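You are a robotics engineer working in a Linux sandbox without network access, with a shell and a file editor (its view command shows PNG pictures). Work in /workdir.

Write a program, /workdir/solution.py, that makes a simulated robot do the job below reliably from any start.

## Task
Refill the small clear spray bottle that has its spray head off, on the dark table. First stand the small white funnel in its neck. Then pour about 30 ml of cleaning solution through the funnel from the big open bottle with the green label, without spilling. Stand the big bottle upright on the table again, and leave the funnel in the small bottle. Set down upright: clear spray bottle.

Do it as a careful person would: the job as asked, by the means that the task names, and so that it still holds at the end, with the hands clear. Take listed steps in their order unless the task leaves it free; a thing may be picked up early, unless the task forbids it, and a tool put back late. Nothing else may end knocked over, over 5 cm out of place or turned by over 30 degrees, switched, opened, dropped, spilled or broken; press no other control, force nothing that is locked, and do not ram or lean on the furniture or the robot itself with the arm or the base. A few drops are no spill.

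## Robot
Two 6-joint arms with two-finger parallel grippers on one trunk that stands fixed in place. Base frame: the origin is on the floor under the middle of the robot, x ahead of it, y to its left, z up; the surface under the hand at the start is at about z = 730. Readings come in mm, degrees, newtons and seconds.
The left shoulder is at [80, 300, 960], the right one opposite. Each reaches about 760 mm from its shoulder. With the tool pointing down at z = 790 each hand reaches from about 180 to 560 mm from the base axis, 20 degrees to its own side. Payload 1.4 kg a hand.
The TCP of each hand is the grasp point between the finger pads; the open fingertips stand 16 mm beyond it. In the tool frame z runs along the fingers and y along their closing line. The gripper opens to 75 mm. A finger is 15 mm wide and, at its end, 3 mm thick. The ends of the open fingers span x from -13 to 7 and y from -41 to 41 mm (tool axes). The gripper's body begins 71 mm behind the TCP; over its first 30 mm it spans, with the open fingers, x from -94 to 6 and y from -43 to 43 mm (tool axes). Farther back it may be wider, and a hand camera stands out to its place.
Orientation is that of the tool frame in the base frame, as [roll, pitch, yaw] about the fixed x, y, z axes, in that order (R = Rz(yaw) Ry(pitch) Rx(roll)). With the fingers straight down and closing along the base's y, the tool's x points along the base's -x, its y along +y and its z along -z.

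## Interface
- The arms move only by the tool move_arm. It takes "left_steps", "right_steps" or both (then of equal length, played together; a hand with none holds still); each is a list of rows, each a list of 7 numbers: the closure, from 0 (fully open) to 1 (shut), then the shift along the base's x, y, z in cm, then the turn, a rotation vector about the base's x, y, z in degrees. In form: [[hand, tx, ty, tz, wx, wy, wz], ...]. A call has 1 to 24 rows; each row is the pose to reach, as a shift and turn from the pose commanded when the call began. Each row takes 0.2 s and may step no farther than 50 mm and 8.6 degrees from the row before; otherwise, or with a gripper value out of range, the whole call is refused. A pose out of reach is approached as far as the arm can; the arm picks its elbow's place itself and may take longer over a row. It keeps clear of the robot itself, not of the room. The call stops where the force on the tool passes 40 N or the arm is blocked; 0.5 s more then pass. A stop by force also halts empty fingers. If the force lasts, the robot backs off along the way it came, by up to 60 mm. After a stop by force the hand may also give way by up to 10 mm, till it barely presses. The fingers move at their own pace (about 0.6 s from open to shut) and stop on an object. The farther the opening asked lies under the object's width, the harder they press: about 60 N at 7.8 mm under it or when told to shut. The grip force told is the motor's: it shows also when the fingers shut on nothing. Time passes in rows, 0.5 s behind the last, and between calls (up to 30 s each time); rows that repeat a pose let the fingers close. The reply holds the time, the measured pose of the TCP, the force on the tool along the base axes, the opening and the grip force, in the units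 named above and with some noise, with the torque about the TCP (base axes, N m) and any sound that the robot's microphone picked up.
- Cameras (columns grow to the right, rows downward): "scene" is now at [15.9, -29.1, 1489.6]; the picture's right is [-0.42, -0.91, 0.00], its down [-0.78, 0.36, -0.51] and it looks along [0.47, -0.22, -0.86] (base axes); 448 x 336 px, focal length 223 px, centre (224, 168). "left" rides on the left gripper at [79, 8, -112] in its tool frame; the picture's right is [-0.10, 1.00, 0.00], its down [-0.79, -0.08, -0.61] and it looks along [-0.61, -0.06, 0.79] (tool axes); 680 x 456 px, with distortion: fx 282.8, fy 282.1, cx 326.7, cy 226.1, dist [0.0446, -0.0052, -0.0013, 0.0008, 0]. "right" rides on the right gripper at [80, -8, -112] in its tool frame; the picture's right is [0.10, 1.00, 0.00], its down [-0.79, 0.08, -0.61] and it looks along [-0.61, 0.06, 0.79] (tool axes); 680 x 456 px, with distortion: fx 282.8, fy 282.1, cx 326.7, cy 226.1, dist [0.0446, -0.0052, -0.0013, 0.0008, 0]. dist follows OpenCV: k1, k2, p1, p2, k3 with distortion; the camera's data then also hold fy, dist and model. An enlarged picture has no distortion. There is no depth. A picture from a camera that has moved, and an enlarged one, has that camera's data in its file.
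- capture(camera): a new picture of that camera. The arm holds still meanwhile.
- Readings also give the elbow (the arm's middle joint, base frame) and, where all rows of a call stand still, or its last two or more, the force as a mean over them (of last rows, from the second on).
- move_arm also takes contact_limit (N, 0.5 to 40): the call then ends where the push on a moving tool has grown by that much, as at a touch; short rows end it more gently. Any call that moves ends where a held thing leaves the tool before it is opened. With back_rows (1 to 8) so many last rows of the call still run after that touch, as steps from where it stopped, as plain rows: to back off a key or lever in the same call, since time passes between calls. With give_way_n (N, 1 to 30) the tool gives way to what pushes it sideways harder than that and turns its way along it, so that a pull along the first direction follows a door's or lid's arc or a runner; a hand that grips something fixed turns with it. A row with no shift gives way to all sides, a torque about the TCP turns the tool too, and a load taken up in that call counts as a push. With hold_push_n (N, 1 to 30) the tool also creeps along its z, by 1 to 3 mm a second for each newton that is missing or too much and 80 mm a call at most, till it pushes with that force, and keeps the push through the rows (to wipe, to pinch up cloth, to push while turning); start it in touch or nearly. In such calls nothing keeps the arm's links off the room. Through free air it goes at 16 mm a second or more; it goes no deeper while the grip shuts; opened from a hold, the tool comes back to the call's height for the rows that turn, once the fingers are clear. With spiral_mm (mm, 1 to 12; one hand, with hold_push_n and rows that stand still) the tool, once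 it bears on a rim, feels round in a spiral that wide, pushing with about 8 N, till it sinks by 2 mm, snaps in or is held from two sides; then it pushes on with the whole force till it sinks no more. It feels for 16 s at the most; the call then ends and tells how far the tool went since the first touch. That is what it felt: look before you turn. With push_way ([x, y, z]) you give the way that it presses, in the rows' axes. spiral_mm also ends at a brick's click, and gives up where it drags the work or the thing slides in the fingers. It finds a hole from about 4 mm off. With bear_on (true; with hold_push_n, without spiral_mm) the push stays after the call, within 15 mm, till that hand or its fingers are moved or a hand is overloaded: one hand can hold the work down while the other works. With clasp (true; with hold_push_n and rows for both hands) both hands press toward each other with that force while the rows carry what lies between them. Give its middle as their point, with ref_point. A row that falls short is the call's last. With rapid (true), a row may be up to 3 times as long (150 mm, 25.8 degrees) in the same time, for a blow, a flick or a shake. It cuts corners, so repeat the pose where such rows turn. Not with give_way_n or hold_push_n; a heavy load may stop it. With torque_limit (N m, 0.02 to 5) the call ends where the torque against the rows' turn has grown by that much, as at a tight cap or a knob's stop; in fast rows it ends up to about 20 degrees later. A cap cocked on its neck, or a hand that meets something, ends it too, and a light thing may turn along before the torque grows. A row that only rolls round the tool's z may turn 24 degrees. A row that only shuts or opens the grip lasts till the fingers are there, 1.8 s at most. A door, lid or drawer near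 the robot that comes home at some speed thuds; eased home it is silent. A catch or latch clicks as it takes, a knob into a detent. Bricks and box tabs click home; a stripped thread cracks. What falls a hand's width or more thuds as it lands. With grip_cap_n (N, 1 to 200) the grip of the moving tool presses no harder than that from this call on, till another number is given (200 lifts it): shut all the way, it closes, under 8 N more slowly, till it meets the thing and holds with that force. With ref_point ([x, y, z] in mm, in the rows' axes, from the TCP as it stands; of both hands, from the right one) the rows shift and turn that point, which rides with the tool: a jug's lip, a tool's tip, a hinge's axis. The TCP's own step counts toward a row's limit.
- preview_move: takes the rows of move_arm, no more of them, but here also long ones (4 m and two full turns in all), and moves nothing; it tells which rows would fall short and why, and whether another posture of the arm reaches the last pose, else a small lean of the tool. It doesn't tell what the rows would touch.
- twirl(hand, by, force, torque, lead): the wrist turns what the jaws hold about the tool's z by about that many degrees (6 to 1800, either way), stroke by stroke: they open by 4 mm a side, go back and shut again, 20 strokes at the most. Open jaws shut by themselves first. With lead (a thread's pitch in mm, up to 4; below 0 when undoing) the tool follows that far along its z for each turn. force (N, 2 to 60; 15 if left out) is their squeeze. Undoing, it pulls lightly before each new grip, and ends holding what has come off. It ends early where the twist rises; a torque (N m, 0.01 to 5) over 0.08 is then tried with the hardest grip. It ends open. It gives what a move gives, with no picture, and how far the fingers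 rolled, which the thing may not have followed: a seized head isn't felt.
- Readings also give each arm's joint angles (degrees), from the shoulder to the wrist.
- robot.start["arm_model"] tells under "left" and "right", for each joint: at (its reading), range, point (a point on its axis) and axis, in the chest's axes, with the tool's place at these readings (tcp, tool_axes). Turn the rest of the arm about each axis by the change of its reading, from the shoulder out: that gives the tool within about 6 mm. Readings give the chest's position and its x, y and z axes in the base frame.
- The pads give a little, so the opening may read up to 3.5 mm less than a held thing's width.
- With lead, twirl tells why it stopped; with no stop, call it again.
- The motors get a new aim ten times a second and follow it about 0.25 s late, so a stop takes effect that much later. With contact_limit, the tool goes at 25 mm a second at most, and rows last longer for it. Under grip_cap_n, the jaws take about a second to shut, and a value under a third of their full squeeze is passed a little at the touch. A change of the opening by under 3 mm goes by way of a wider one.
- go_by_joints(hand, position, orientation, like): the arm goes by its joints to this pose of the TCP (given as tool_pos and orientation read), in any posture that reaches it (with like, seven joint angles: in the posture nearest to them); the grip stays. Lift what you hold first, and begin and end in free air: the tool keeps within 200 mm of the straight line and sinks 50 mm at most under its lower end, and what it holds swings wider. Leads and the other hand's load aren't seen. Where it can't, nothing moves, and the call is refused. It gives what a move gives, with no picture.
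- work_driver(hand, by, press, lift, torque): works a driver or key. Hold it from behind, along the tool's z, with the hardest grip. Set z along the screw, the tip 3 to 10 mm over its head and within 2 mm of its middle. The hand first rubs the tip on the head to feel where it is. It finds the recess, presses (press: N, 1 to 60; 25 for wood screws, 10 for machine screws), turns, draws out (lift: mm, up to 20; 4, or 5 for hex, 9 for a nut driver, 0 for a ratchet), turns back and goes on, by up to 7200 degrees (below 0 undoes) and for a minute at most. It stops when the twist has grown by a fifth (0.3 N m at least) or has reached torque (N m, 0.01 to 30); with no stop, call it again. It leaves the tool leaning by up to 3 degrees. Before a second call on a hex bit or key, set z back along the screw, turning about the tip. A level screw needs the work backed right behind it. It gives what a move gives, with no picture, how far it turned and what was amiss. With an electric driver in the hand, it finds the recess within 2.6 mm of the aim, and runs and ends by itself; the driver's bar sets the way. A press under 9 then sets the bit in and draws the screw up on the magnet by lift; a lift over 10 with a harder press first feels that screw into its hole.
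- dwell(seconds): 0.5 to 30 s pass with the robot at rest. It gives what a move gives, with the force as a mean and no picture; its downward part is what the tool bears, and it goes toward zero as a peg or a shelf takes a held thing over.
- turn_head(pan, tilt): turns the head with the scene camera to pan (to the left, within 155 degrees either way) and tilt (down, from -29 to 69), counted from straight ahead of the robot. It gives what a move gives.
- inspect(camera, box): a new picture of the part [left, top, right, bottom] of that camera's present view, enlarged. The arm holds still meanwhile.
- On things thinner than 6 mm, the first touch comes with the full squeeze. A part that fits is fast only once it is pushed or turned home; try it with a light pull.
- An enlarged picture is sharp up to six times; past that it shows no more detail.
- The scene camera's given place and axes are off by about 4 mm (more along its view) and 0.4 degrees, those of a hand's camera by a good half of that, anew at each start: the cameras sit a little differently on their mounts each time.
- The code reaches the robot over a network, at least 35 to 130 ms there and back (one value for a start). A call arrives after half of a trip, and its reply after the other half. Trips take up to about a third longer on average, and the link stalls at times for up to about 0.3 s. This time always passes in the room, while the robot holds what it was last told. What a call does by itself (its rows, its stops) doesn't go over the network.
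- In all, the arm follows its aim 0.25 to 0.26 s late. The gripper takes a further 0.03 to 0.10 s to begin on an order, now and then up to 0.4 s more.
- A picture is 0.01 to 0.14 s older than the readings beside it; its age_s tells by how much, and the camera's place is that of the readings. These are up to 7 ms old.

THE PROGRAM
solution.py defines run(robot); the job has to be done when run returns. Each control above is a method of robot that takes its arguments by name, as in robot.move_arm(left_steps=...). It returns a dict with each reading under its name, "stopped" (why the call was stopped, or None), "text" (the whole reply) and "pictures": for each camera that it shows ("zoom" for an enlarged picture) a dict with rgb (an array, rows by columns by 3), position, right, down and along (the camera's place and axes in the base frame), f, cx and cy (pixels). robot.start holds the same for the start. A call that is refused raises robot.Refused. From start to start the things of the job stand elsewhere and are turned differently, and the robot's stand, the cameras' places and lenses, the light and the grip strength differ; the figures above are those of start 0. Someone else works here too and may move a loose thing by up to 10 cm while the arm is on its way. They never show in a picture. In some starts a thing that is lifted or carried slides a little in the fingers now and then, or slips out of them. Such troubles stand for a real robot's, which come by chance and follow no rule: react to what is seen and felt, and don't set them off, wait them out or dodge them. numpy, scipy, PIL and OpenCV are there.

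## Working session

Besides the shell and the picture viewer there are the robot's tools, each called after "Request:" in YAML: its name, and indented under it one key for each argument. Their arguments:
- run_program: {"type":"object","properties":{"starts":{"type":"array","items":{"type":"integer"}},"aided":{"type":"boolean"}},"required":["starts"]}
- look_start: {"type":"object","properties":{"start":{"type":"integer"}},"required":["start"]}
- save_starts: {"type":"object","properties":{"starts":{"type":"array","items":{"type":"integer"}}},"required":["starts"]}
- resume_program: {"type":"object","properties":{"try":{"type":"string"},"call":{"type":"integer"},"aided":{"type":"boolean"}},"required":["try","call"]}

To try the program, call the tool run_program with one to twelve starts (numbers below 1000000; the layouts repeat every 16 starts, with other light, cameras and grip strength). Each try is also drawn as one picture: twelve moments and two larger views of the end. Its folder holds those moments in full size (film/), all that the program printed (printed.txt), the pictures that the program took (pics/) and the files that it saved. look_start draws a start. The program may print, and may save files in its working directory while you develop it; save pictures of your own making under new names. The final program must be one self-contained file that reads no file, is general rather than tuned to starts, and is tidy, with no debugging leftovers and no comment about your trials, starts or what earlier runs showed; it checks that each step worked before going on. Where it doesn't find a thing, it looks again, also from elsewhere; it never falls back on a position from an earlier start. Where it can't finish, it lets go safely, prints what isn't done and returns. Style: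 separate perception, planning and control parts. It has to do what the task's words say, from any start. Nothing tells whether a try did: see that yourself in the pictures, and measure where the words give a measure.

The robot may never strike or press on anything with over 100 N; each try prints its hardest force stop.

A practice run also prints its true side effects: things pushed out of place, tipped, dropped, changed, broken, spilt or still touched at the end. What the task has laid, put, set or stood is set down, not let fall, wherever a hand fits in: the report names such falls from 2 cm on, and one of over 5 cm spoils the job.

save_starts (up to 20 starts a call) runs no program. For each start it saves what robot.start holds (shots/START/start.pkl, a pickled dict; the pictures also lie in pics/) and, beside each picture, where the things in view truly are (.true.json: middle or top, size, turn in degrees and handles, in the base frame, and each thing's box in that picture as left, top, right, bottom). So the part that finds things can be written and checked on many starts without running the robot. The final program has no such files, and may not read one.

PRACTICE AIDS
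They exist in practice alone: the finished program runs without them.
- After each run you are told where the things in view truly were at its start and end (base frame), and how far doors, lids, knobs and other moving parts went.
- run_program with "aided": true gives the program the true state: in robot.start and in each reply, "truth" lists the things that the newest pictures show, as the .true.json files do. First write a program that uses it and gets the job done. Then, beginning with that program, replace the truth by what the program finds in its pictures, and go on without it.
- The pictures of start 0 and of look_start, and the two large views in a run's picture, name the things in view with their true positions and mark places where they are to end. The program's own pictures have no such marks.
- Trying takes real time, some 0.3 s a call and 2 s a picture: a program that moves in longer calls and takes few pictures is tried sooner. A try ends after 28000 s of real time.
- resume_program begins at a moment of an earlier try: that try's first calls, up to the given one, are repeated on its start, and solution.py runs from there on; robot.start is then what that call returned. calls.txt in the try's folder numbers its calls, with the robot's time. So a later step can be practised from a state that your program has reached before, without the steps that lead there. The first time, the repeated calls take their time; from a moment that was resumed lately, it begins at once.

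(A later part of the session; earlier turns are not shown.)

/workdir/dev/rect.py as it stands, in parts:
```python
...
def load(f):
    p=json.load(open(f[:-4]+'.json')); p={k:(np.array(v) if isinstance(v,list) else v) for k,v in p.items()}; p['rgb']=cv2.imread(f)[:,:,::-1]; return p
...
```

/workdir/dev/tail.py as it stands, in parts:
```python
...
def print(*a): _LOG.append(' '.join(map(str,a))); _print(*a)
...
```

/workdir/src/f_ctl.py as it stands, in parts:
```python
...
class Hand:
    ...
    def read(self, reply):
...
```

```bash
cd /workdir; cat dev/t50.py; sed -n '/^class Gauge/,/^class [A-Z]/p' solution.py | head -150; grep -n "^def \|^class " src/g_job.py; python3 - <<'E'
import glob,json,cv2
for f in sorted(glob.glob('runs/042_start172/pics/*.json'))[-22:]:
    j=json.load(open(f)); print(f[-13:],j['position'],j['f'],j['cx'],j['cy'],cv2.imread(f[:-4]+'png').shape)
E
```

```text
# table round the spray bottle after the pour (holder's look on the way back, or the head's last survey)
exec(open('/workdir/dev/vis.py').read())
ims=[]
for d in [d for a in sys.argv[1:] for d in sorted(glob.glob('/workdir/runs/'+a))]:
    if not os.path.exists(d+'/log.pkl'): continue
    L=pickle.load(open(d+'/log.pkl','rb'))
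    if not any(' level ' in l for l in open(d+'/log.txt')): continue
    c=[f for f in L['fits'] if f['shape']==READY.name and L['views'][f['view']]['cam']=='scene' and f['match']>0.55]
    if not c: continue
    last=c[-1]['view']; f=max([f for f in c if f['view']==last],key=lambda f:f['match']); v=getview(L,last); v.hidden[:]=0
    u=v.project(f['foot']+20*UP).astype(int); r=int(95*v.scale(f['foot']))
    im=np.pad(np.clip(v.rgb[:,:,::-1]*1.5,0,255).astype('u1'),((r,r),(r,r),(0,0)))[u[1]:u[1]+2*r,u[0]:u[0]+2*r]
    im=cv2.resize(im,(360,360),interpolation=cv2.INTER_CUBIC); cv2.putText(im,os.path.basename(d),(3,20),0,0.7,(0,255,255),2); ims.append(im)
mont(ims,5,360)
class Gauge:
    """Reads the level in the spray bottle: the far edge of what has turned yellow since a first view."""

    RADIUS, FLOOR, ML_PER_MM = 16.3, 3.5, 1.02  # of the bottle's inside
    FAINTEST = 0.028  # least change of the green-to-blue tint that counts as liquid

    def __init__(self, view, place, known_ml):
        known = self.FLOOR + known_ml / self.ML_PER_MM if known_ml else 0.0
        away = unit(np.cross(np.cross(place.axis, place.foot - view.frame.p), place.axis))
        spokes = turn(np.arange(-39, 40, 3)[:, None] * place.axis) @ away
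        self.heights = np.arange(known - 6, 72, 0.25)
        self.beginnings = np.count_nonzero(self.heights <= 1.3 * known)
        self.points = place.foot + self.RADIUS * spokes + self.heights[:, None, None] * place.axis
        self.first = self.yellow(view)

    def yellow(self, view):
        logs = np.log(sample(cv2.GaussianBlur(view.rgb, (0, 0), 1), view.project(self.points)) + 8)
        return logs[..., 1] - logs[..., 2]

    def stretch(self, excess):
        """The stretch of heights with the greatest sum that begins about the first view's level, as a slice."""
        sums = np.r_[0, np.cumsum(excess)]
        gains = np.triu(sums - sums[:self.beginnings, None])
        return slice(*np.unravel_index(np.argmax(gains), gains.shape))

    def level(self, view):
        """The level in mm, or 0 where no new liquid shows."""
        change = np.median(self.yellow(view) - self.first, axis=1)
        liquid = change[self.stretch(change - self.FAINTEST)]
        if np.sum(liquid - self.FAINTEST) < 8 * self.FAINTEST:
            return 0.0
        half = max(0.5 * np.median(liquid[-60:]), self.FAINTEST)
        return float(self.heights[self.stretch(change - half).stop - 1])

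    def content(self, view):
        """What the bottle holds in ml, or 0 where no new liquid shows."""
        return max(self.ML_PER_MM * (self.level(view) - self.FLOOR), 0.0)


# ======================================================================================
# Planning
# ======================================================================================

JOINTS = [0, 1, 3, 4, 5, 6]
FULL_OPENING = 75.0
LITTER_HEIGHT = 28.0
ROOMY = 28.0  # clearance beyond which more is no better
LEAST_SLACK = 7.0  # an arm that is stretched farther swings and overshoots
BEAM = (np.array([-75.0, -415.0, 820.0]), np.array([157.0, 415.0, 892.0]))
MAST = np.array([[-35.0, 0.0, z, 45.0] for z in range(900, 1500, 60)])

# A finger from its tip to its root: z, lowest x and thickness in the tool frame.
FINGER = np.array([[16, -7, 3], [4, -14, 5], [-10, -28, 8], [-24, -44, 13], [-40, -66, 19], [-54, -97, 24], [-70, -97, 24]], float)
FINGER_EDGE = 6.0


def hand_balls(opening):
    """Balls (x, y, z, radius) that cover the hand in the tool frame, the fingers first."""
    balls = []
    for z, low, thickness in (FINGER[1:] + FINGER[:-1]) / 2:
        radius = max(thickness / 2, 4) + 1.5
        for x in np.linspace(low + radius, FINGER_EDGE - radius, int((FINGER_EDGE - low) / radius / 1.8) + 1):
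            balls += [(x, side * (opening + thickness) / 2, z, radius) for side in (-1, 1)]
    balls += [(x, y, -82, 16) for x in (-83, -58, -33, -8) for y in (-30, 0, 30)]
    balls += [(-44, 0, -112, 31), (-44, 0, -140, 31), (-44, 0, -165, 36), (86, 0, -120, 26)]
    balls += [(x, 0, -120, 12) for x in (0, 20, 40, 60)]
    return np.array(balls, float)


def finger_hulls(opening):
    """Convex pieces of the fingers and of the gripper's front, in the tool frame."""
    hulls = [np.array([[x, y, z] for x in (-97, 6) for y in (-62, 62) for z in (-66, -92)], float)]
    for side in (-1, 1):
        for pair in zip(FINGER, FINGER[1:]):
            hulls.append(np.array([[x, side * (opening / 2 + y), z]
                                   for z, low, thickness in pair for x in (low, FINGER_EDGE) for y in (0, thickness)]))
    return hulls


def thing_balls(shape, place):
    """Balls that cover a round thing."""
    balls = []
    for part, _ in shape.parts:
        low, high = part[0, 1], part[-1, 1]
        for height in np.linspace(low + 4, high - 4, int((high - low) / 18) + 2):
            radius = np.interp(height, part[:, 1], part[:, 0])
            ring = shape.surface(place, [(radius - 5, height)], 8) if radius > 11 else [place.at(height)]
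            balls += [(*point, 6 if radius > 11 else radius) for point in ring]
    return np.array(balls)


class Arm:
17:def trend(marks):
23:class Job:
432:def run(robot):
174_zoom.json [355.9, 67.0, 1003.0] 313.6 354.7 244.4 (455, 680, 3)
175_zoom.json [295.4, -267.6, 914.2] 962.1 377.8 396.7 (455, 680, 3)
177_zoom.json [352.6, 64.3, 1001.9] 313.6 354.7 244.4 (455, 680, 3)
178_zoom.json [295.4, -267.6, 914.2] 962.1 377.8 396.7 (455, 680, 3)
180_zoom.json [351.8, 64.4, 1003.1] 313.6 354.7 244.4 (455, 680, 3)
181_zoom.json [295.4, -267.6, 914.2] 962.1 377.8 396.7 (455, 680, 3)
183_zoom.json [352.1, 64.4, 1003.7] 313.6 354.7 244.4 (455, 680, 3)
184_zoom.json [295.5, -267.6, 914.2] 962.1 377.8 396.7 (455, 680, 3)
188_zoom.json [295.5, -267.5, 914.2] 966.7 379.6 397.5 (455, 680, 3)
191_zoom.json [375.8, -5.5, 1011.3] 313.6 354.7 244.4 (455, 680, 3)
196_zoom.json [355.2, 317.9, 925.6] 317.3 354.9 247.3 (455, 680, 3)
199_zoom.json [396.7, 308.1, 819.8] 317.3 354.9 247.3 (455, 680, 3)
210_zoom.json [10.5, -0.1, 1479.1] 204.1 224.0 168.0 (336, 448, 3)
211_zoom.json [10.5, -0.1, 1479.1] 816.6 676.0 672.0 (336, 448, 3)
212_zoom.json [10.5, -0.1, 1479.1] 816.6 228.0 672.0 (336, 448, 3)
213_zoom.json [10.5, -0.1, 1479.1] 816.6 -220.0 672.0 (336, 448, 3)
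214_zoom.json [10.5, -0.1, 1479.1] 816.6 676.0 336.0 (336, 448, 3)
215_zoom.json [10.5, -0.1, 1479.1] 816.6 228.0 336.0 (336, 448, 3)
216_zoom.json [10.5, -0.1, 1479.1] 816.6 -220.0 336.0 (336, 448, 3)
217_zoom.json [10.5, -0.1, 1479.1] 816.6 676.0 0.0 (336, 448, 3)
218_zoom.json [10.5, -0.1, 1479.1] 816.6 228.0 0.0 (336, 448, 3)
219_zoom.json [10.5, -0.1, 1479.1] 816.6 -220.0 0.0 (336, 448, 3)
```

```bash
cd /workdir; cat > dev/t60.py <<'E'
import glob,json,cv2,numpy as np,sys
S={172:(483,66),173:(496,-96),174:(515,-209),175:(409,-364),176:(318,-72),177:(403,-244),178:(422,-76),179:(451,3),180:(494,-319),181:(468,-337),182:(242,-213),183:(399,-62)}
def proj(j,p):
    d=np.array(p)-j['position']; z=d@j['along']; return np.array([j['cx']+j['f']*(d@j['right'])/z,j['cy']+j['f']*(d@j['down'])/z]),j['f']/z
A=[];B=[]
for s,xy in S.items():
    fs=sorted(glob.glob(f'runs/042_start{s}/pics/*.json')); J=[json.load(open(f)) for f in fs]
    k=[i for i,j in enumerate(J) if j['position'][2]<1300 and j['f']>450][-1]
    im=cv2.imread(fs[k][:-4]+'png'); j=J[k]
    up=proj(j,[*xy,820])[0]-proj(j,[*xy,740])[0]; ang=np.degrees(np.arctan2(up[0],-up[1]))
    M=cv2.getRotationMatrix2D((340,228),ang,1.0); M[:,2]+=(170-340,240-228)
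    im=cv2.warpAffine(im,M,(340,480)); im=np.clip(im*1.35,0,255).astype('u1')
    cv2.putText(im,f"{s} {open(f'runs/042_start{s}/printed.txt').read().split()[-2]} ml",(3,20),0,0.7,(0,255,255),2); A.append(im)
    # head: stitch the last tiles
    T=[(f,j) for f,j in zip(fs,J) if j['position'][2]>1300 and j['f']>500][-9:]
    big=np.zeros((1700,2100,3),'u1'); j0=dict(T[0][1],cx=1050,cy=850)
    for f,j in T:
        t=cv2.imread(f[:-4]+'png'); x,y=int(1050-j['cx']),int(850-j['cy']); big[y:y+336,x:x+448]=t
    u,sc=proj(j0,[*xy,755]); u=u.astype(int); r=int(110*sc)
    im=cv2.resize(big[u[1]-r:u[1]+r,u[0]-r:u[0]+r],(360,360),interpolation=cv2.INTER_CUBIC); im=np.clip(im*1.4,0,255).astype('u1')
    cv2.putText(im,str(s),(3,20),0,0.7,(0,255,255),2); B.append(im)
cv2.imwrite('/tmp/a.png',np.vstack([np.hstack(A[i:i+4]) for i in (0,4,8)]))
cv2.imwrite('/tmp/b.png',np.vstack([np.hstack(B[i:i+4]) for i in (0,4,8)]))
E
python3 dev/t60.py
```

```text
(no output)
```

View /tmp/a.png

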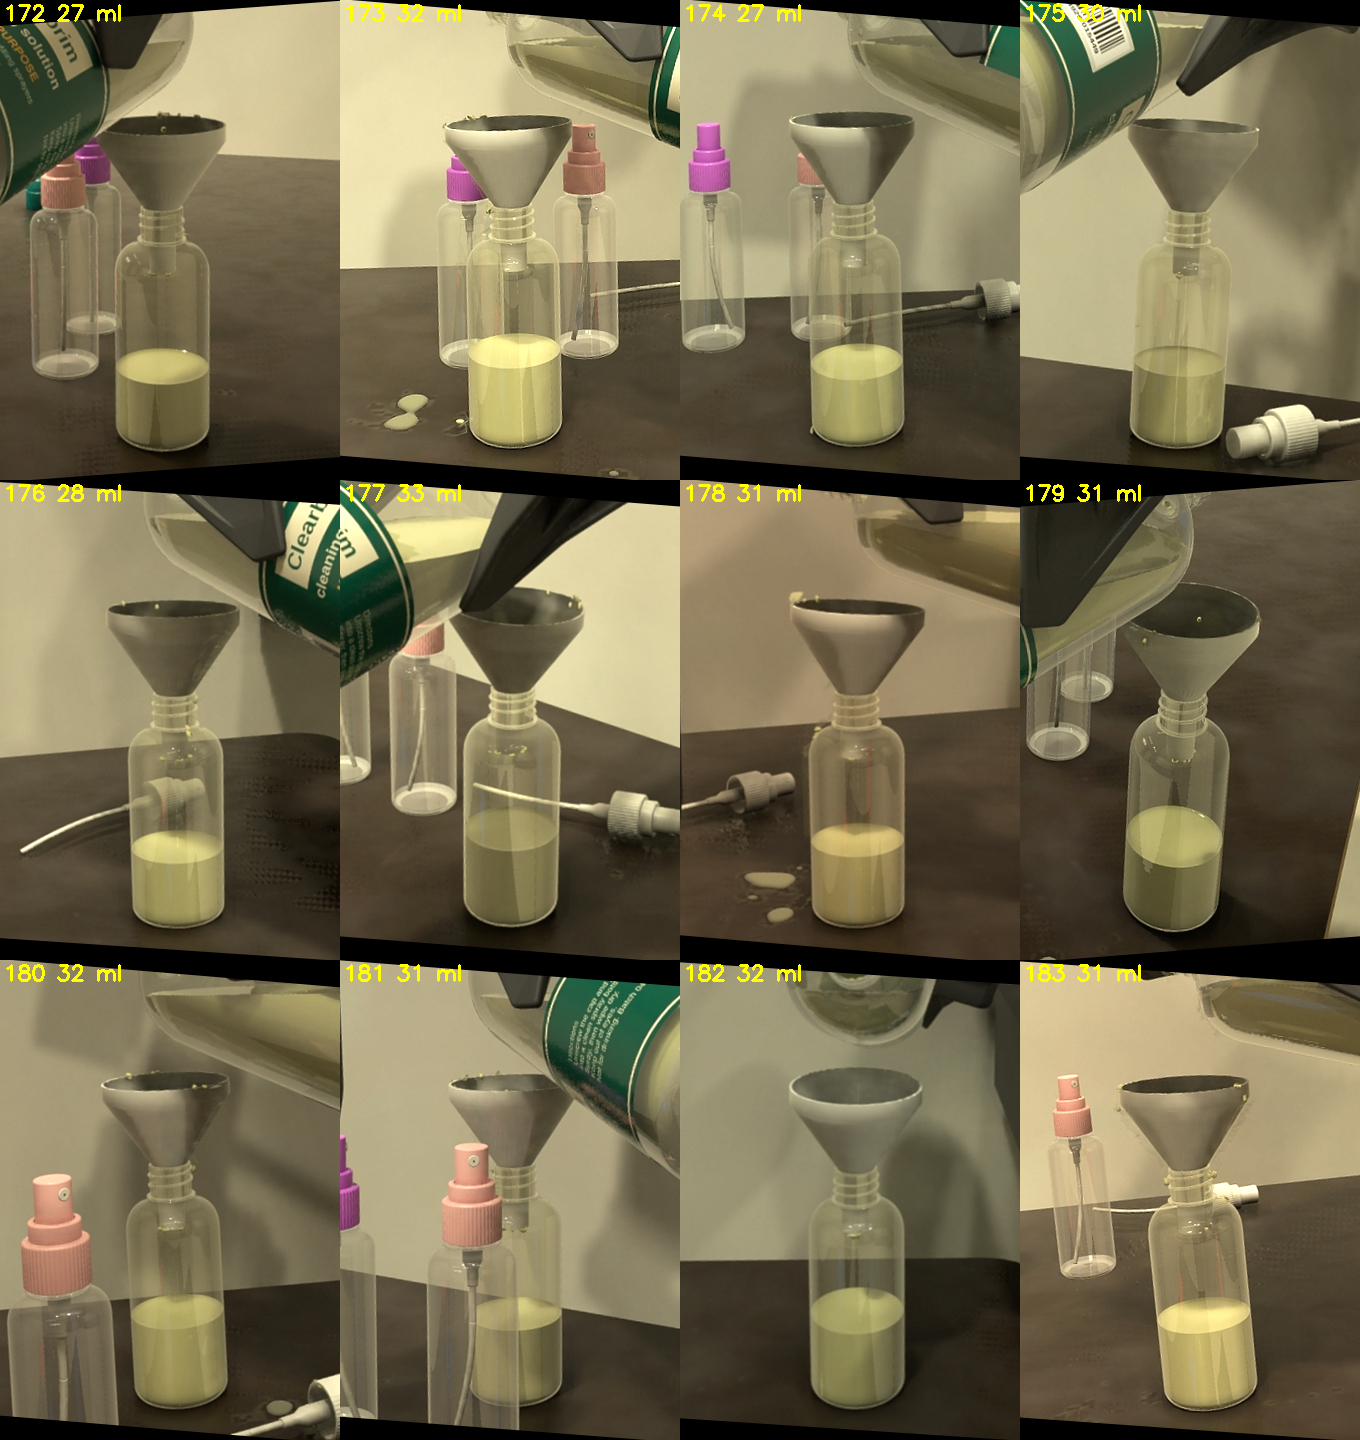

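View /tmp/b.png

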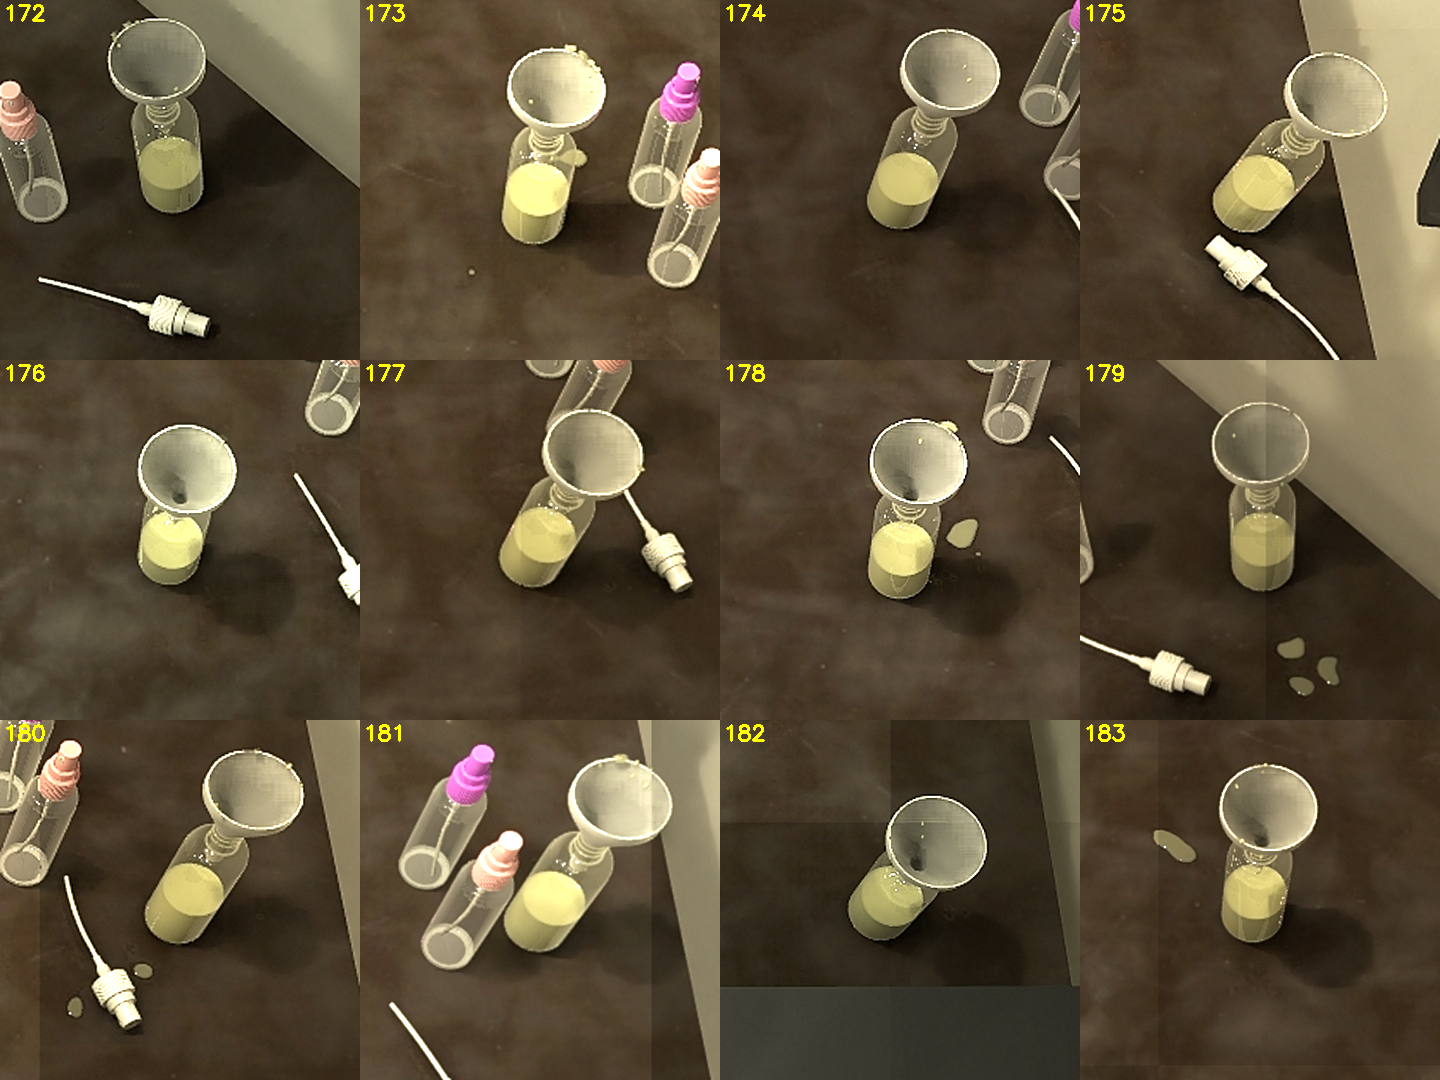

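```bash
cd /workdir; cat src/g_job.py
```

```text
# ======================================================================================
# The job
# ======================================================================================

WANTED_ML, ENOUGH_ML = 30.0, 26.0
FLOW = 3.6  # ml a second; a thinner stream may run down the bottle's outside
THROW = 8.0  # by so much the lip is drawn back for a full stream
AFTERFLOW = 1.7  # seconds of flow that follow the last look, on average
FUNNEL_FORCE, BIG_FORCE = 12.0, 50.0
BIG_WEIGHT = 2.4
SPOUT_AIMS = (-0.7, -0.7, -2.0, 0.6, -3.0)  # ahead of the neck's middle; a hand that meets the rim yields forward
ATTEMPTS = 20


def trend(marks):
    """The rate and the latest value of a line through some (time, value) marks."""
    times, values = np.transpose(marks)
    return np.polyfit(times - times[-1], values, 1) if len(marks) > 1 else (0.0, values[0])


class Job:
    def __init__(self, robot):
        self.robot, self.rig = robot, Rig(robot)
        self.hands = self.rig.hands
        self.table = self.room = self.scene = None
        self.shunned = ()
        self.least_gap = 6.0
        self.doubt = 38.0  # how far the head and a hand may disagree on a place
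        self.poured = 0.0

    # ---- Looking round and getting about ----

    def raise_hands(self):
        for hand in self.hands.values():
            if hand.pose.p[2] < TABLE_Z + 220:
                hand.go(hand.pose.shifted(50 * UP), 150, learn=False)
            hand.follow(joint_line(hand.joints, park_posture(hand.arm))[1:], learn=False)

    def survey(self):
        """Finds the things of the job, and looks again from elsewhere as long as one is missing."""
        held = {hand.load.shape for hand in self.hands.values() if hand.load}
        shapes = (SMALL, BIG) if held else (FUNNEL, SMALL, READY, BIG)
        for count, (view, doubt) in enumerate(chain(self.head_views(), self.hand_views())):
            seen = read_scene(view, self.table, shapes, doubt)
            self.scene = self.scene.completed(seen) if count else seen
            if self.scene.missing() <= held:
                return
        raise Impasse("the funnel or a bottle can't be seen")

    def head_views(self):
        corners = np.array([[x, y, z] for x in (150, 850) for y in (-450, 450) for z in (TABLE_Z, TABLE_Z + 160)])
        for pan, tilt in ((0, 69), (-30, 60), (30, 60)):
            overview = self.rig.turn_head(pan, tilt)
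            if self.table is None:
                self.table = table_outline(overview)
                self.room = room_border(self.table, np.vstack([self.body(hand) for hand in self.hands.values()]))
            yield self.rig.head.panorama(corners, overview), 1.0

    def hand_views(self):
        for spot in (np.array([x, y, TABLE_Z]) for x in (300, 550) for y in (0, -260, 260)):
            plan = self.plan(plan_vantage, spot) if depth_inside(self.table, spot[:2]) > -80 else None
            if plan:
                hand = self.hands[plan[0]]
                self.travel(hand, plan[1].posture)
                view = hand.camera.zoom(np.vstack([circle(spot + height * UP, UP, 190, 8) for height in (0, 130)]))
                self.travel(hand, park_posture(hand.arm))
                yield view, 4.0

    def holder(self):
        return next((hand for hand in self.hands.values() if hand.load), None)

    def body(self, hand):
        return hand.arm.body(hand.joints, hand_balls(hand.opening))

    def space(self, hand):
        space = Space(hand.arm, self.scene, self.room, self.body(self.rig.other(hand)), hand_balls(hand.opening),
                      shunned=self.shunned, least_gap=self.least_gap)
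        if hand.load is None:
            return space
        return replace(space, scene=self.scene.without(hand.load.shape), held=thing_balls(hand.load.shape, hand.load.held))

    def plan(self, planner, *details):
        return planner({side: self.space(hand) for side, hand in self.hands.items()},
                       {side: hand.camera.mount.p for side, hand in self.hands.items()}, *details)

    def travel(self, hand, posture):
        level_axis = hand.load.held.axis if hand.load and hand.load.shape is BIG else None
        path = route(self.space(hand), hand.joints, posture, level_axis)
        if path is None:
            raise Trouble(f"the {hand.side} arm has no clear way")
        hand.follow(path[1:], 150 if level_axis is None else 100, learn=False)

    def parked(self, hand):
        return np.abs(hand.joints - park_posture(hand.arm)).max() < 4

    def calibrate(self, hand):
        for pitch in (33, 20):
            if not hand.camera.calibrated:
                self.travel(hand, park_posture(hand.arm, pitch))
                hand.camera.calibrate()

    def sight(self, hand, shape, guess, reach):
        """Looks at a thing with a hand's camera. One that has been moved calls for a new plan."""
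        known = self.scene.place_of(shape)
        as_seen = Pose(guess.foot, turn(turn_between(known.axis, guess.axis)))
        others = [(other, Place(place.foot - known.foot, place.axis).out_of(as_seen)) for other, place in self.scene.without(shape).things]
        place = hand.camera.sight(shape, guess, reach, others)
        if np.linalg.norm(place.foot[:2] - known.foot[:2]) > self.doubt:
            self.doubt += 8
            raise Trouble(f"the {shape.name} seems to have been moved")
        return place

    # ---- Taking and letting go ----

    def approach(self, hand, shape, pick, steps, within):
        """Brings the open fingers round a thing, going on to the next step only when in line with it."""
        self.calibrate(hand)
        self.travel(hand, pick.posture)
        place, stage = self.sight(hand, shape, self.scene.place_of(shape), 40), 0
        for count in range(len(steps) + 6):
            hand.go(pick.how.pose(place, *steps[stage]), 70, learn=count > 0)
            place = self.sight(hand, shape, place, 10)
            miss = np.abs(hand.pose.into(pick.how.pose(place, *steps[stage]).p))
            if stage + 1 == len(steps) and np.all(miss < np.array(within) * max(1 + 0.3 * (count - len(steps)), 1)):
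                return place
            if stage + 1 < len(steps) and miss[1] < (9 if stage == 0 else 3.5) and miss.max() < 20:
                stage += 1
        raise Trouble(f"the fingers can't be brought round the {shape.name}")

    def grasp(self, hand, shape, place, force, above):
        hand.set_opening(2 * shape.radius + 5, 2, force)
        hand.set_opening(2 * shape.radius - 14, 6)
        hand.load = Load(shape, place.into(hand.pose), place, above)
        hand.check_load(strict=shape is FUNNEL)

    def release(self, hand):
        width, hand.load = 2 * hand.load.shape.radius, None
        hand.set_opening(min(width + 16, FULL_OPENING), 5)

    def draw_back(self, hand):
        space = self.space(hand)
        if hand.pose.p[2] < TABLE_Z + 190 and space.gap(hand.joints[None])[0] < 40:
            hand.go(way_out(space, hand.pose) or hand.pose, 50, learn=False)

    def put_back(self, hand):
        load = hand.load
        while load.way_back:
            hand.go(load.way_back[-1], 60, learn=False)
            load.way_back = load.way_back[:-1]
        if np.linalg.norm(hand.load_place().foot - load.origin.foot) > 45:
            if load.shape is BIG:
                hand.check_load(strict=False)
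                yaw = tool_yaw(hand.arm.poses([load.above])[0])
                for move in plan_standing(self.space(hand), load.held, self.scene.place_of(BIG), yaw)[:1]:
                    self.move_origin(load, move)
            self.travel(hand, load.above)
        self.set_down(hand)

    def move_origin(self, load, move):
        load.origin, load.above = moved(load.origin, *move.how), move.posture
        self.scene = self.scene.including(load.shape, moved(self.scene.place_of(load.shape), *move.how))

    def set_down(self, hand):
        """Sets the held thing down on its origin and lets go."""
        load = hand.load
        for gap in (40, 10, -1):
            if gap < 0 or hand.check_load(strict=False).foot[2] > load.origin.foot[2] + gap:
                hand.go(hand.pose_for(Place(load.origin.foot + gap * UP, load.origin.axis)), 60 if gap > 0 else 20)
        load.weight = 0.0
        hand.go(hand.pose.shifted(-2 * UP), 20, learn=False)
        self.release(hand)

    def clear(self, hand):
        """Stands the big bottle back if this hand holds it, and takes the hand out of the head's view."""
        if hand.load and not hand.holds():
            print(f"The {hand.load.shape.name} has slipped out of the fingers.")
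            hand.load = None
        if hand.load and hand.load.shape is BIG:
            self.put_back(hand)
        if hand.load is None and hand.opening < FULL_OPENING - 3:
            hand.set_opening(FULL_OPENING)
        if not self.parked(hand):
            self.draw_back(hand)
            self.travel(hand, park_posture(hand.arm))

    def clear_hands(self):
        first, second = sorted(self.hands.values(), key=lambda hand: (hand.load is None, hand.pose.p[2]))
        with suppress(Trouble):  # the second hand may be in its way
            self.clear(first)
        self.clear(second)
        self.clear(first)

    # ---- The funnel ----

    def seat_funnel(self):
        hand = self.holder()
        if hand is None:
            plan = self.plan(plan_seating)
            if plan is None:
                return self.shift_funnel()
            hand = self.take_funnel(*plan[:2])
        seatings = plan_funnel_seating(self.space(hand), hand.camera.mount.p, hand.load.held)
        hand.load.uses += 1
        if not seatings or hand.load.uses > 3:
            self.put_back(hand)
            raise Trouble("this grip can't bring the funnel to the spray bottle")
        self.insert_funnel(hand, self.face_neck(hand, seatings))
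        self.scene = self.scene.without(FUNNEL, SMALL).including(READY, self.scene.place_of(SMALL))
        self.release(hand)

    def shift_funnel(self):
        plan = self.plan(plan_funnel_shift)
        if plan is None:
            raise Impasse("no hand can bring the funnel to the spray bottle")
        hand = self.take_funnel(*plan[:2])
        self.move_origin(hand.load, plan[2])
        self.put_back(hand)

    def take_funnel(self, side, pick):
        hand = self.hands[side]
        funnel = self.approach(hand, FUNNEL, pick, FUNNEL_APPROACH[1:], (2.5, 1.0, 2.5))
        self.grasp(hand, FUNNEL, funnel, FUNNEL_FORCE, pick.posture)
        hand.go(hand.pose.shifted(20 * UP), 40, learn=False)
        hand.go(pick.how.pose(funnel, 50, 35), 90, learn=False)
        return hand

    def funnel_and_bottle(self, hand, small, reach, lean, strict=False):
        """The place of the held funnel and a sighting of the spray bottle below it, from one picture."""
        view = hand.camera.zoom(np.vstack([FUNNEL.surface(hand.load_place()), SMALL.surface(small)]), 0.8 * reach + 3)
        funnel = hand.check_load(view, strict)
        FUNNEL.hide(view, funnel)
        return funnel, locate(view, SMALL, small, reach, lean)

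    def face_neck(self, hand, seatings):
        """Goes above the spray bottle with a heading in which no glare lies behind it. Returns its place."""
        def look(seating):
            self.travel(hand, seating.posture)
            return self.funnel_and_bottle(hand, self.scene.place_of(SMALL), 40, 4.0, strict=True)[1]

        tried = []
        for seating in seatings:
            if len(tried) < 3 and all(angle_between(heading(seating.how), heading(other.how)) > 40 for other, _ in tried):
                tried.append((seating, look(seating)))
                if tried[-1][1].good and tried[-1][1].match > 0.84:
                    break
        seating, sighting = max(tried, key=lambda pair: pair[1].match)
        sighting = sighting if seating is tried[-1][0] else look(seating)
        if not sighting.good:
            raise Trouble("the spray bottle isn't where it was")
        return sighting.place

    def insert_funnel(self, hand, small):
        """Lowers the held funnel's spout into the neck, aiming a little differently after each miss."""
        above = hand.pose_for(Place(small.at(SMALL.height + 20), small.axis))
        drift = hand.drift(above, small.axis)
        hand.go(above.shifted(drift), 45)
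        small, ahead = Place(small.foot + drift, small.axis), unit(np.cross(hand.pose.R[:, 1], UP))
        for offset in SPOUT_AIMS:
            if self.thread_spout(hand, small, offset * ahead):
                return
            tip = upright_frame(small, SMALL.height).into(hand.load_place().foot)
            hand.go(hand.pose.shifted((14 - tip[2]) * small.axis), 20, learn=False)
        raise Trouble("the funnel won't go into the neck")

    def thread_spout(self, hand, small, offset):
        """Creeps down with a look after each step. Gives up where the hand stalls or the bottle yields."""
        heights, places = [], []
        for _ in range(30):
            funnel, sighting = self.funnel_and_bottle(hand, small, 8 if places else 14, 0.6)
            if sighting.seen < 0.1 or sighting.match < 0.5:
                return False
            small, mouth = sighting.place, upright_frame(sighting.place, SMALL.height)
            tip = mouth.into(funnel.foot)
            heights, places = heights + [hand.pose.p[2]], places + [small]
            stalled = len(heights) > 2 and heights[-3] - heights[-1] < 1.0 and tip[2] < 7
            inside, to_seat = tip[2] < -3 and np.linalg.norm(tip[:2]) < 3.5, tip[2] + SMALL.height - SEAT
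            if inside and to_seat < (12 if stalled else 4.5):
                return True
            yields = angle_between(small.axis, places[0].axis) > 1.6 or np.linalg.norm(mouth.p - places[-2:][0].at(SMALL.height)) > 2.3
            if stalled or (not inside and (tip[2] < -3 or (yields and tip[2] < 4))):
                return False
            miss = mouth.out([0, 0, tip[2]]) + (0 if inside else offset) - funnel.foot
            descent = min(7, to_seat - 1) if inside else np.clip(0.3 * tip[2], 2, 5)
            if not inside and tip[2] < 5 and np.linalg.norm(miss) > 2.6:
                if tip[2] < 1.5:
                    return False
                descent, heights = 0.0, []
            hand.creep(0.5 * miss - descent * small.axis)
        return False

    # ---- The pour ----

    def fill(self):
        plan = self.plan(plan_filling)
        if plan is None:
            raise Impasse("no hand can pour from the solution bottle")
        side, pick, pour, lookout = plan
        hand = self.hands[side]
        watcher = self.rig.other(hand)
        self.calibrate(hand)
        self.travel(watcher, lookout.posture)
        ready = self.scene.place_of(READY)
        watched = watcher.camera.sight(READY, ready, 15 + 0.12 * np.linalg.norm(ready.foot - watcher.camera.frame().p))
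        self.take_big(hand, pick)
        rim = self.bring_to_funnel(hand, pour)
        self.pour(hand, pour.how, rim, self.gauge(watcher, watched))
        self.put_back(hand)

    def take_big(self, hand, pick):
        big = self.approach(hand, BIG, pick, BIG_APPROACH, (4.0, 1.5, 3.0))
        self.grasp(hand, BIG, big, BIG_FORCE, pick.postures[-1])
        hand.load.weight = BIG_WEIGHT
        for step, speed in zip(BIG_LIFT, (30, 70, 90)):
            hand.go(pick.how.pose(big, *step), speed)
        hand.check_load(strict=False)

    def bring_to_funnel(self, hand, pour):
        """Brings the bottle's lip over the funnel. Returns the funnel's rim as this hand finds it."""
        self.travel(hand, pour.posture)
        load, ready, reach = hand.load, self.scene.place_of(READY), 40
        for _ in range(3):
            big = hand.check_load()
            view = hand.camera.zoom(READY.surface(ready), 0.8 * reach + 3)
            BIG.hide(view, big, 2.0)
            sighting = locate(view, READY, ready, reach)
            if not sighting.good:
                raise Trouble("the spray bottle isn't where it was")
            ready, reach = sighting.place, 10
            bottle, funnel = fit_apart(view, ready)
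            rim = Pose(funnel.place.at(READY.height), upright_frame(bottle.place).R)
            peek = pour.how.peek(load.held, rim)
            if np.linalg.norm(peek.p - hand.pose.p) < 6:
                break
            hand.go(peek, 50)
        rim = rim.shifted(hand.drift(pour.how.pose(load.held, rim, 80), rim.R[:, 2]))
        for pose in pour.how.entry(load.held, rim):
            load.way_back += (hand.pose,)
            hand.go(pose, 60)
        hand.check_load(strict=False)
        return rim

    def gauge(self, watcher, watched):
        """A function that measures the spray bottle's content, which has to stand where it was watched."""
        ready = watcher.camera.sight(READY, watched, 10)
        if np.any(np.abs(watcher.camera.frame().into([ready.at(64), watched.at(64)]).T @ [1, -1]) > (6, 6, 20)):
            raise Trouble("the spray bottle has been moved")
        points = np.vstack([READY.surface(ready), ready.at(165)])
        first = watcher.camera.zoom(points, 8)
        gauge = Gauge(first, fit_apart(first, ready)[0].place, self.poured)
        return lambda: gauge.content(watcher.camera.zoom(points, 8))

    def pour(self, hand, pour, rim, content):
        """Pours in one go or more, and measures after each when the funnel has run dry."""
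        tilt, steepest = 70.0, 86.0
        for _ in range(12):
            tilt = self.tip_over(hand, pour, rim, content, tilt, steepest)
            hand.go(pour.pose(hand.load.held, rim, tilt - 9), 150, learn=False)
            self.rig.wait(3.0)
            self.poured = content() or self.poured
            if self.poured >= ENOUGH_ML:
                return
            hand.check_load(strict=False)
            tilt, steepest = max(tilt - 5.0, 68.0), np.clip(tilt + 1.0, steepest, 93.0)
        raise Impasse("too little runs out of the solution bottle")

    def tip_over(self, hand, pour, rim, content, tilt, steepest):
        """Tips the bottle on little by little, till the level and its rise tell that it is enough or the bottle slides."""
        before, marks = self.poured, [(self.rig.time, self.poured)]
        while True:
            rate, amount = trend(marks[-4:])
            if amount + AFTERFLOW * rate >= WANTED_ML or tilt >= steepest + (3 if rate > 1 else 0):
                return tilt
            tilt += np.clip(0.38 + 0.14 * (FLOW - rate), 0, 0.7) if self.poured > 0 else 1.0
            back = min(2 * (self.poured - before), THROW)
            hand.go(pour.pose(hand.load.held, rim, tilt, (-back, 0, 0)), 30, learn=tilt < 76)
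            if hand.notice_slide():
                return tilt
            self.poured = max(self.poured, content())
            marks.append((self.rig.time, self.poured))

    # ---- The whole ----

    def undone(self):
        """What is still to be done, as far as is known."""
        seated = self.scene is not None and self.scene.place_of(READY) is not None
        standing_up = self.scene is not None and self.scene.place_of(BIG) is not None and self.holder() is None
        checks = ((seated, "the funnel isn't seen in the spray bottle"),
                  (self.poured >= ENOUGH_ML, f"only {self.poured:.0f} ml have been poured"),
                  (standing_up, "the solution bottle isn't seen standing free on the table"))
        return [text for done, text in checks if not done]

    def next_step(self):
        """Looks round and does the next thing. Returns whether all is done."""
        if self.room is None:
            self.raise_hands()
        else:
            self.clear_hands()
        self.survey()
        if self.scene.place_of(READY) is None:
            self.seat_funnel()
        elif self.poured < ENOUGH_ML:
            self.fill()
        else:
            return True
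        return False

    def let_go(self):
        hand = self.holder()
        if hand and hand.holds():
            self.put_back(hand)
        if self.room is not None:
            self.clear_hands()
        return True

    def persist(self, action, attempts):
        """Repeats an action till it tells that it is through. Returns whether it got there."""
        while attempts > 0:
            try:
                if action():
                    return True
                attempts -= 1
            except (Trouble, self.robot.Refused) as trouble:
                print(f"Trouble: {trouble}.")
                attempts -= getattr(trouble, "attempts", 1)
                self.shunned += tuple(hand.pose for hand in self.hands.values())
                self.least_gap -= 4.0 * isinstance(trouble, Impasse)
        return False


def run(robot):
    job = Job(robot)
    if job.persist(job.next_step, ATTEMPTS):
        print(f"Done: the funnel stands in the spray bottle, which holds about {job.poured:.0f} ml.")
    else:
        job.persist(job.let_go, 3)
        print(f"Not done: {'; '.join(job.undone()) or 'the end could not be checked'}.")
```

```bash
cd /workdir; cat > dev/t61.py <<'E'
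import glob,json,cv2,numpy as np,sys
# watcher's zooms of a final-build run: t61.py run_dir x y first count [cols]
d=sys.argv[1]; xy=[float(sys.argv[2]),float(sys.argv[3])]; a,n=int(sys.argv[4]),int(sys.argv[5])
def proj(j,p):
    d=np.array(p)-j['position']; z=d@j['along']; return np.array([j['cx']+j['f']*(d@j['right'])/z,j['cy']+j['f']*(d@j['down'])/z]),j['f']/z
fs=sorted(glob.glob(f'runs/{d}/pics/*.json')); J=[json.load(open(f)) for f in fs]
K=[i for i,j in enumerate(J) if j['position'][2]<1300 and j['f']>450]; last=np.array(J[K[-1]]['position'])
K=[k for k in K if np.linalg.norm(J[k]['position']-last)<3]; print(len(K))
A=[]
for k in K[a:][:n]:
    im=cv2.imread(fs[k][:-4]+'png'); j=J[k]
    up=proj(j,[*xy,820])[0]-proj(j,[*xy,740])[0]; ang=np.degrees(np.arctan2(up[0],-up[1]))
    M=cv2.getRotationMatrix2D((340,228),ang,0.72); M[:,2]+=(150-340,165-228)
    im=cv2.warpAffine(im,M,(300,330),flags=cv2.INTER_AREA); im=np.clip(im*1.35,0,255).astype('u1')
    cv2.putText(im,fs[k][-13:-10],(3,20),0,0.6,(0,255,255),2); A.append(im)
while len(A)%5: A.append(A[0]*0)
cv2.imwrite('/tmp/a.png',np.vstack([np.hstack(A[i:i+5]) for i in range(0,len(A),5)]))
E
python3 dev/t61.py 042_start178 422 -76 -20 20
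```

```text
20
```

View /tmp/a.png

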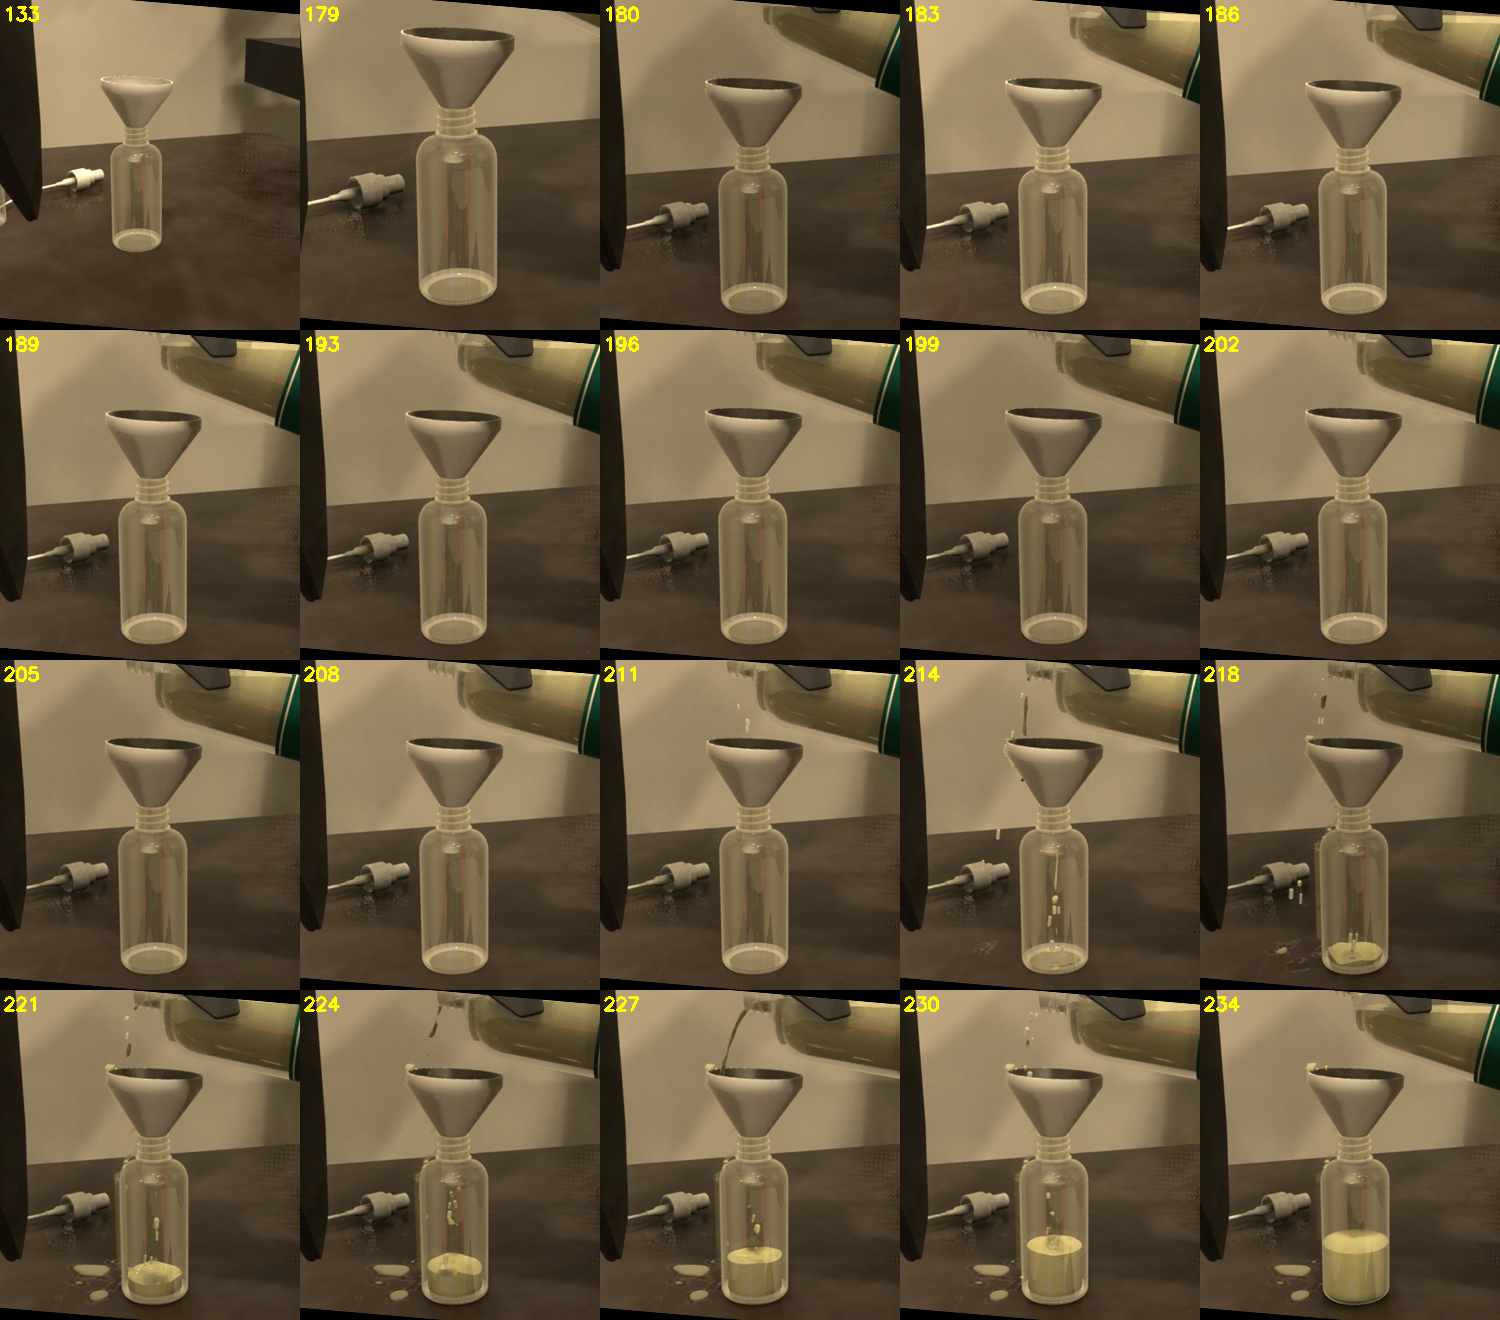

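```bash
cd /workdir; python3 dev/t61.py 042_start173 496 -96 -10 10; cp /tmp/a.png /tmp/a1.png; python3 dev/t61.py 042_start183 399 -62 -10 10; cp /tmp/a.png /tmp/a2.png;  python3 dev/t61.py 042_start179 451 3 -10 10; cp /tmp/a.png /tmp/a3.png; python3 dev/t61.py 042_start180 494 -319 -10 10; cp /tmp/a.png /tmp/a4.png; python3 -c "
import cv2,numpy as np
r=lambda n:cv2.imread(f'/tmp/a{n}.png')
cv2.imwrite('/tmp/a.png',np.vstack([r(1),r(2)]));cv2.imwrite('/tmp/b.png',np.vstack([r(3),r(4)]))"; sed -n '/^class Pour/,/^def [a-z]/p' solution.py; grep -n "LIP\|PEEK" solution.py
```

```text
26
19
12
19
class Pour:
    """The way that the bottle tips, and by how much that differs from the heading of the hand on it."""
    yaw: float
    skew: float

    TILTS = (55, 65, 74, 80, 88)
    HEIGHTS = (80, 57, 44, 37, 31)  # of the lip over the funnel's rim
    BEYOND = (-20, -5, 6, 8, 7)  # of the lip past the funnel's middle, as the first thin stream curls back under the lip

    def pose(self, held, rim, tilt, shift=(0, 0, 0)):
        """The tool's pose for a tilt; rim is the funnel's upright frame, shift is (onward, left, up)."""
        in_tool = held_axes(held) @ turn(self.skew * UP)
        way = rim.R @ turn(self.yaw * UP)
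        R = way @ turn([0, tilt, 0]) @ in_tool.T
        lip = np.array([np.interp(tilt, self.TILTS, self.BEYOND), 0, np.interp(tilt, self.TILTS, self.HEIGHTS)])
        return Pose(rim.p + way @ (lip + shift) - R @ (held.at(BIG.height) + LIP_RADIUS * in_tool[:, 0]), R)

    def peek(self, held, rim):
        """A pose near the pour from which the hand's camera sees past the bottle to the funnel."""
        return self.pose(held, rim, 60, (32, 1.3 * self.skew - 112 * np.sign(self.skew), 20))

    def entry(self, held, rim):
        """The poses from the peek on to a tilt at which nothing runs out yet."""
        return [self.pose(held, rim, 64, (0, 0, 25)), self.pose(held, rim, 70)]

    def course(self, held, rim):
        return [self.peek(held, rim)] + self.entry(held, rim) + [self.pose(held, rim, tilt) for tilt in (78, 87)]


def plan_pours(space, eye, held):
1161:LIP_RADIUS = 10.4
1209:        return Pose(rim.p + way @ (lip + shift) - R @ (held.at(BIG.height) + LIP_RADIUS * in_tool[:, 0]), R)
```

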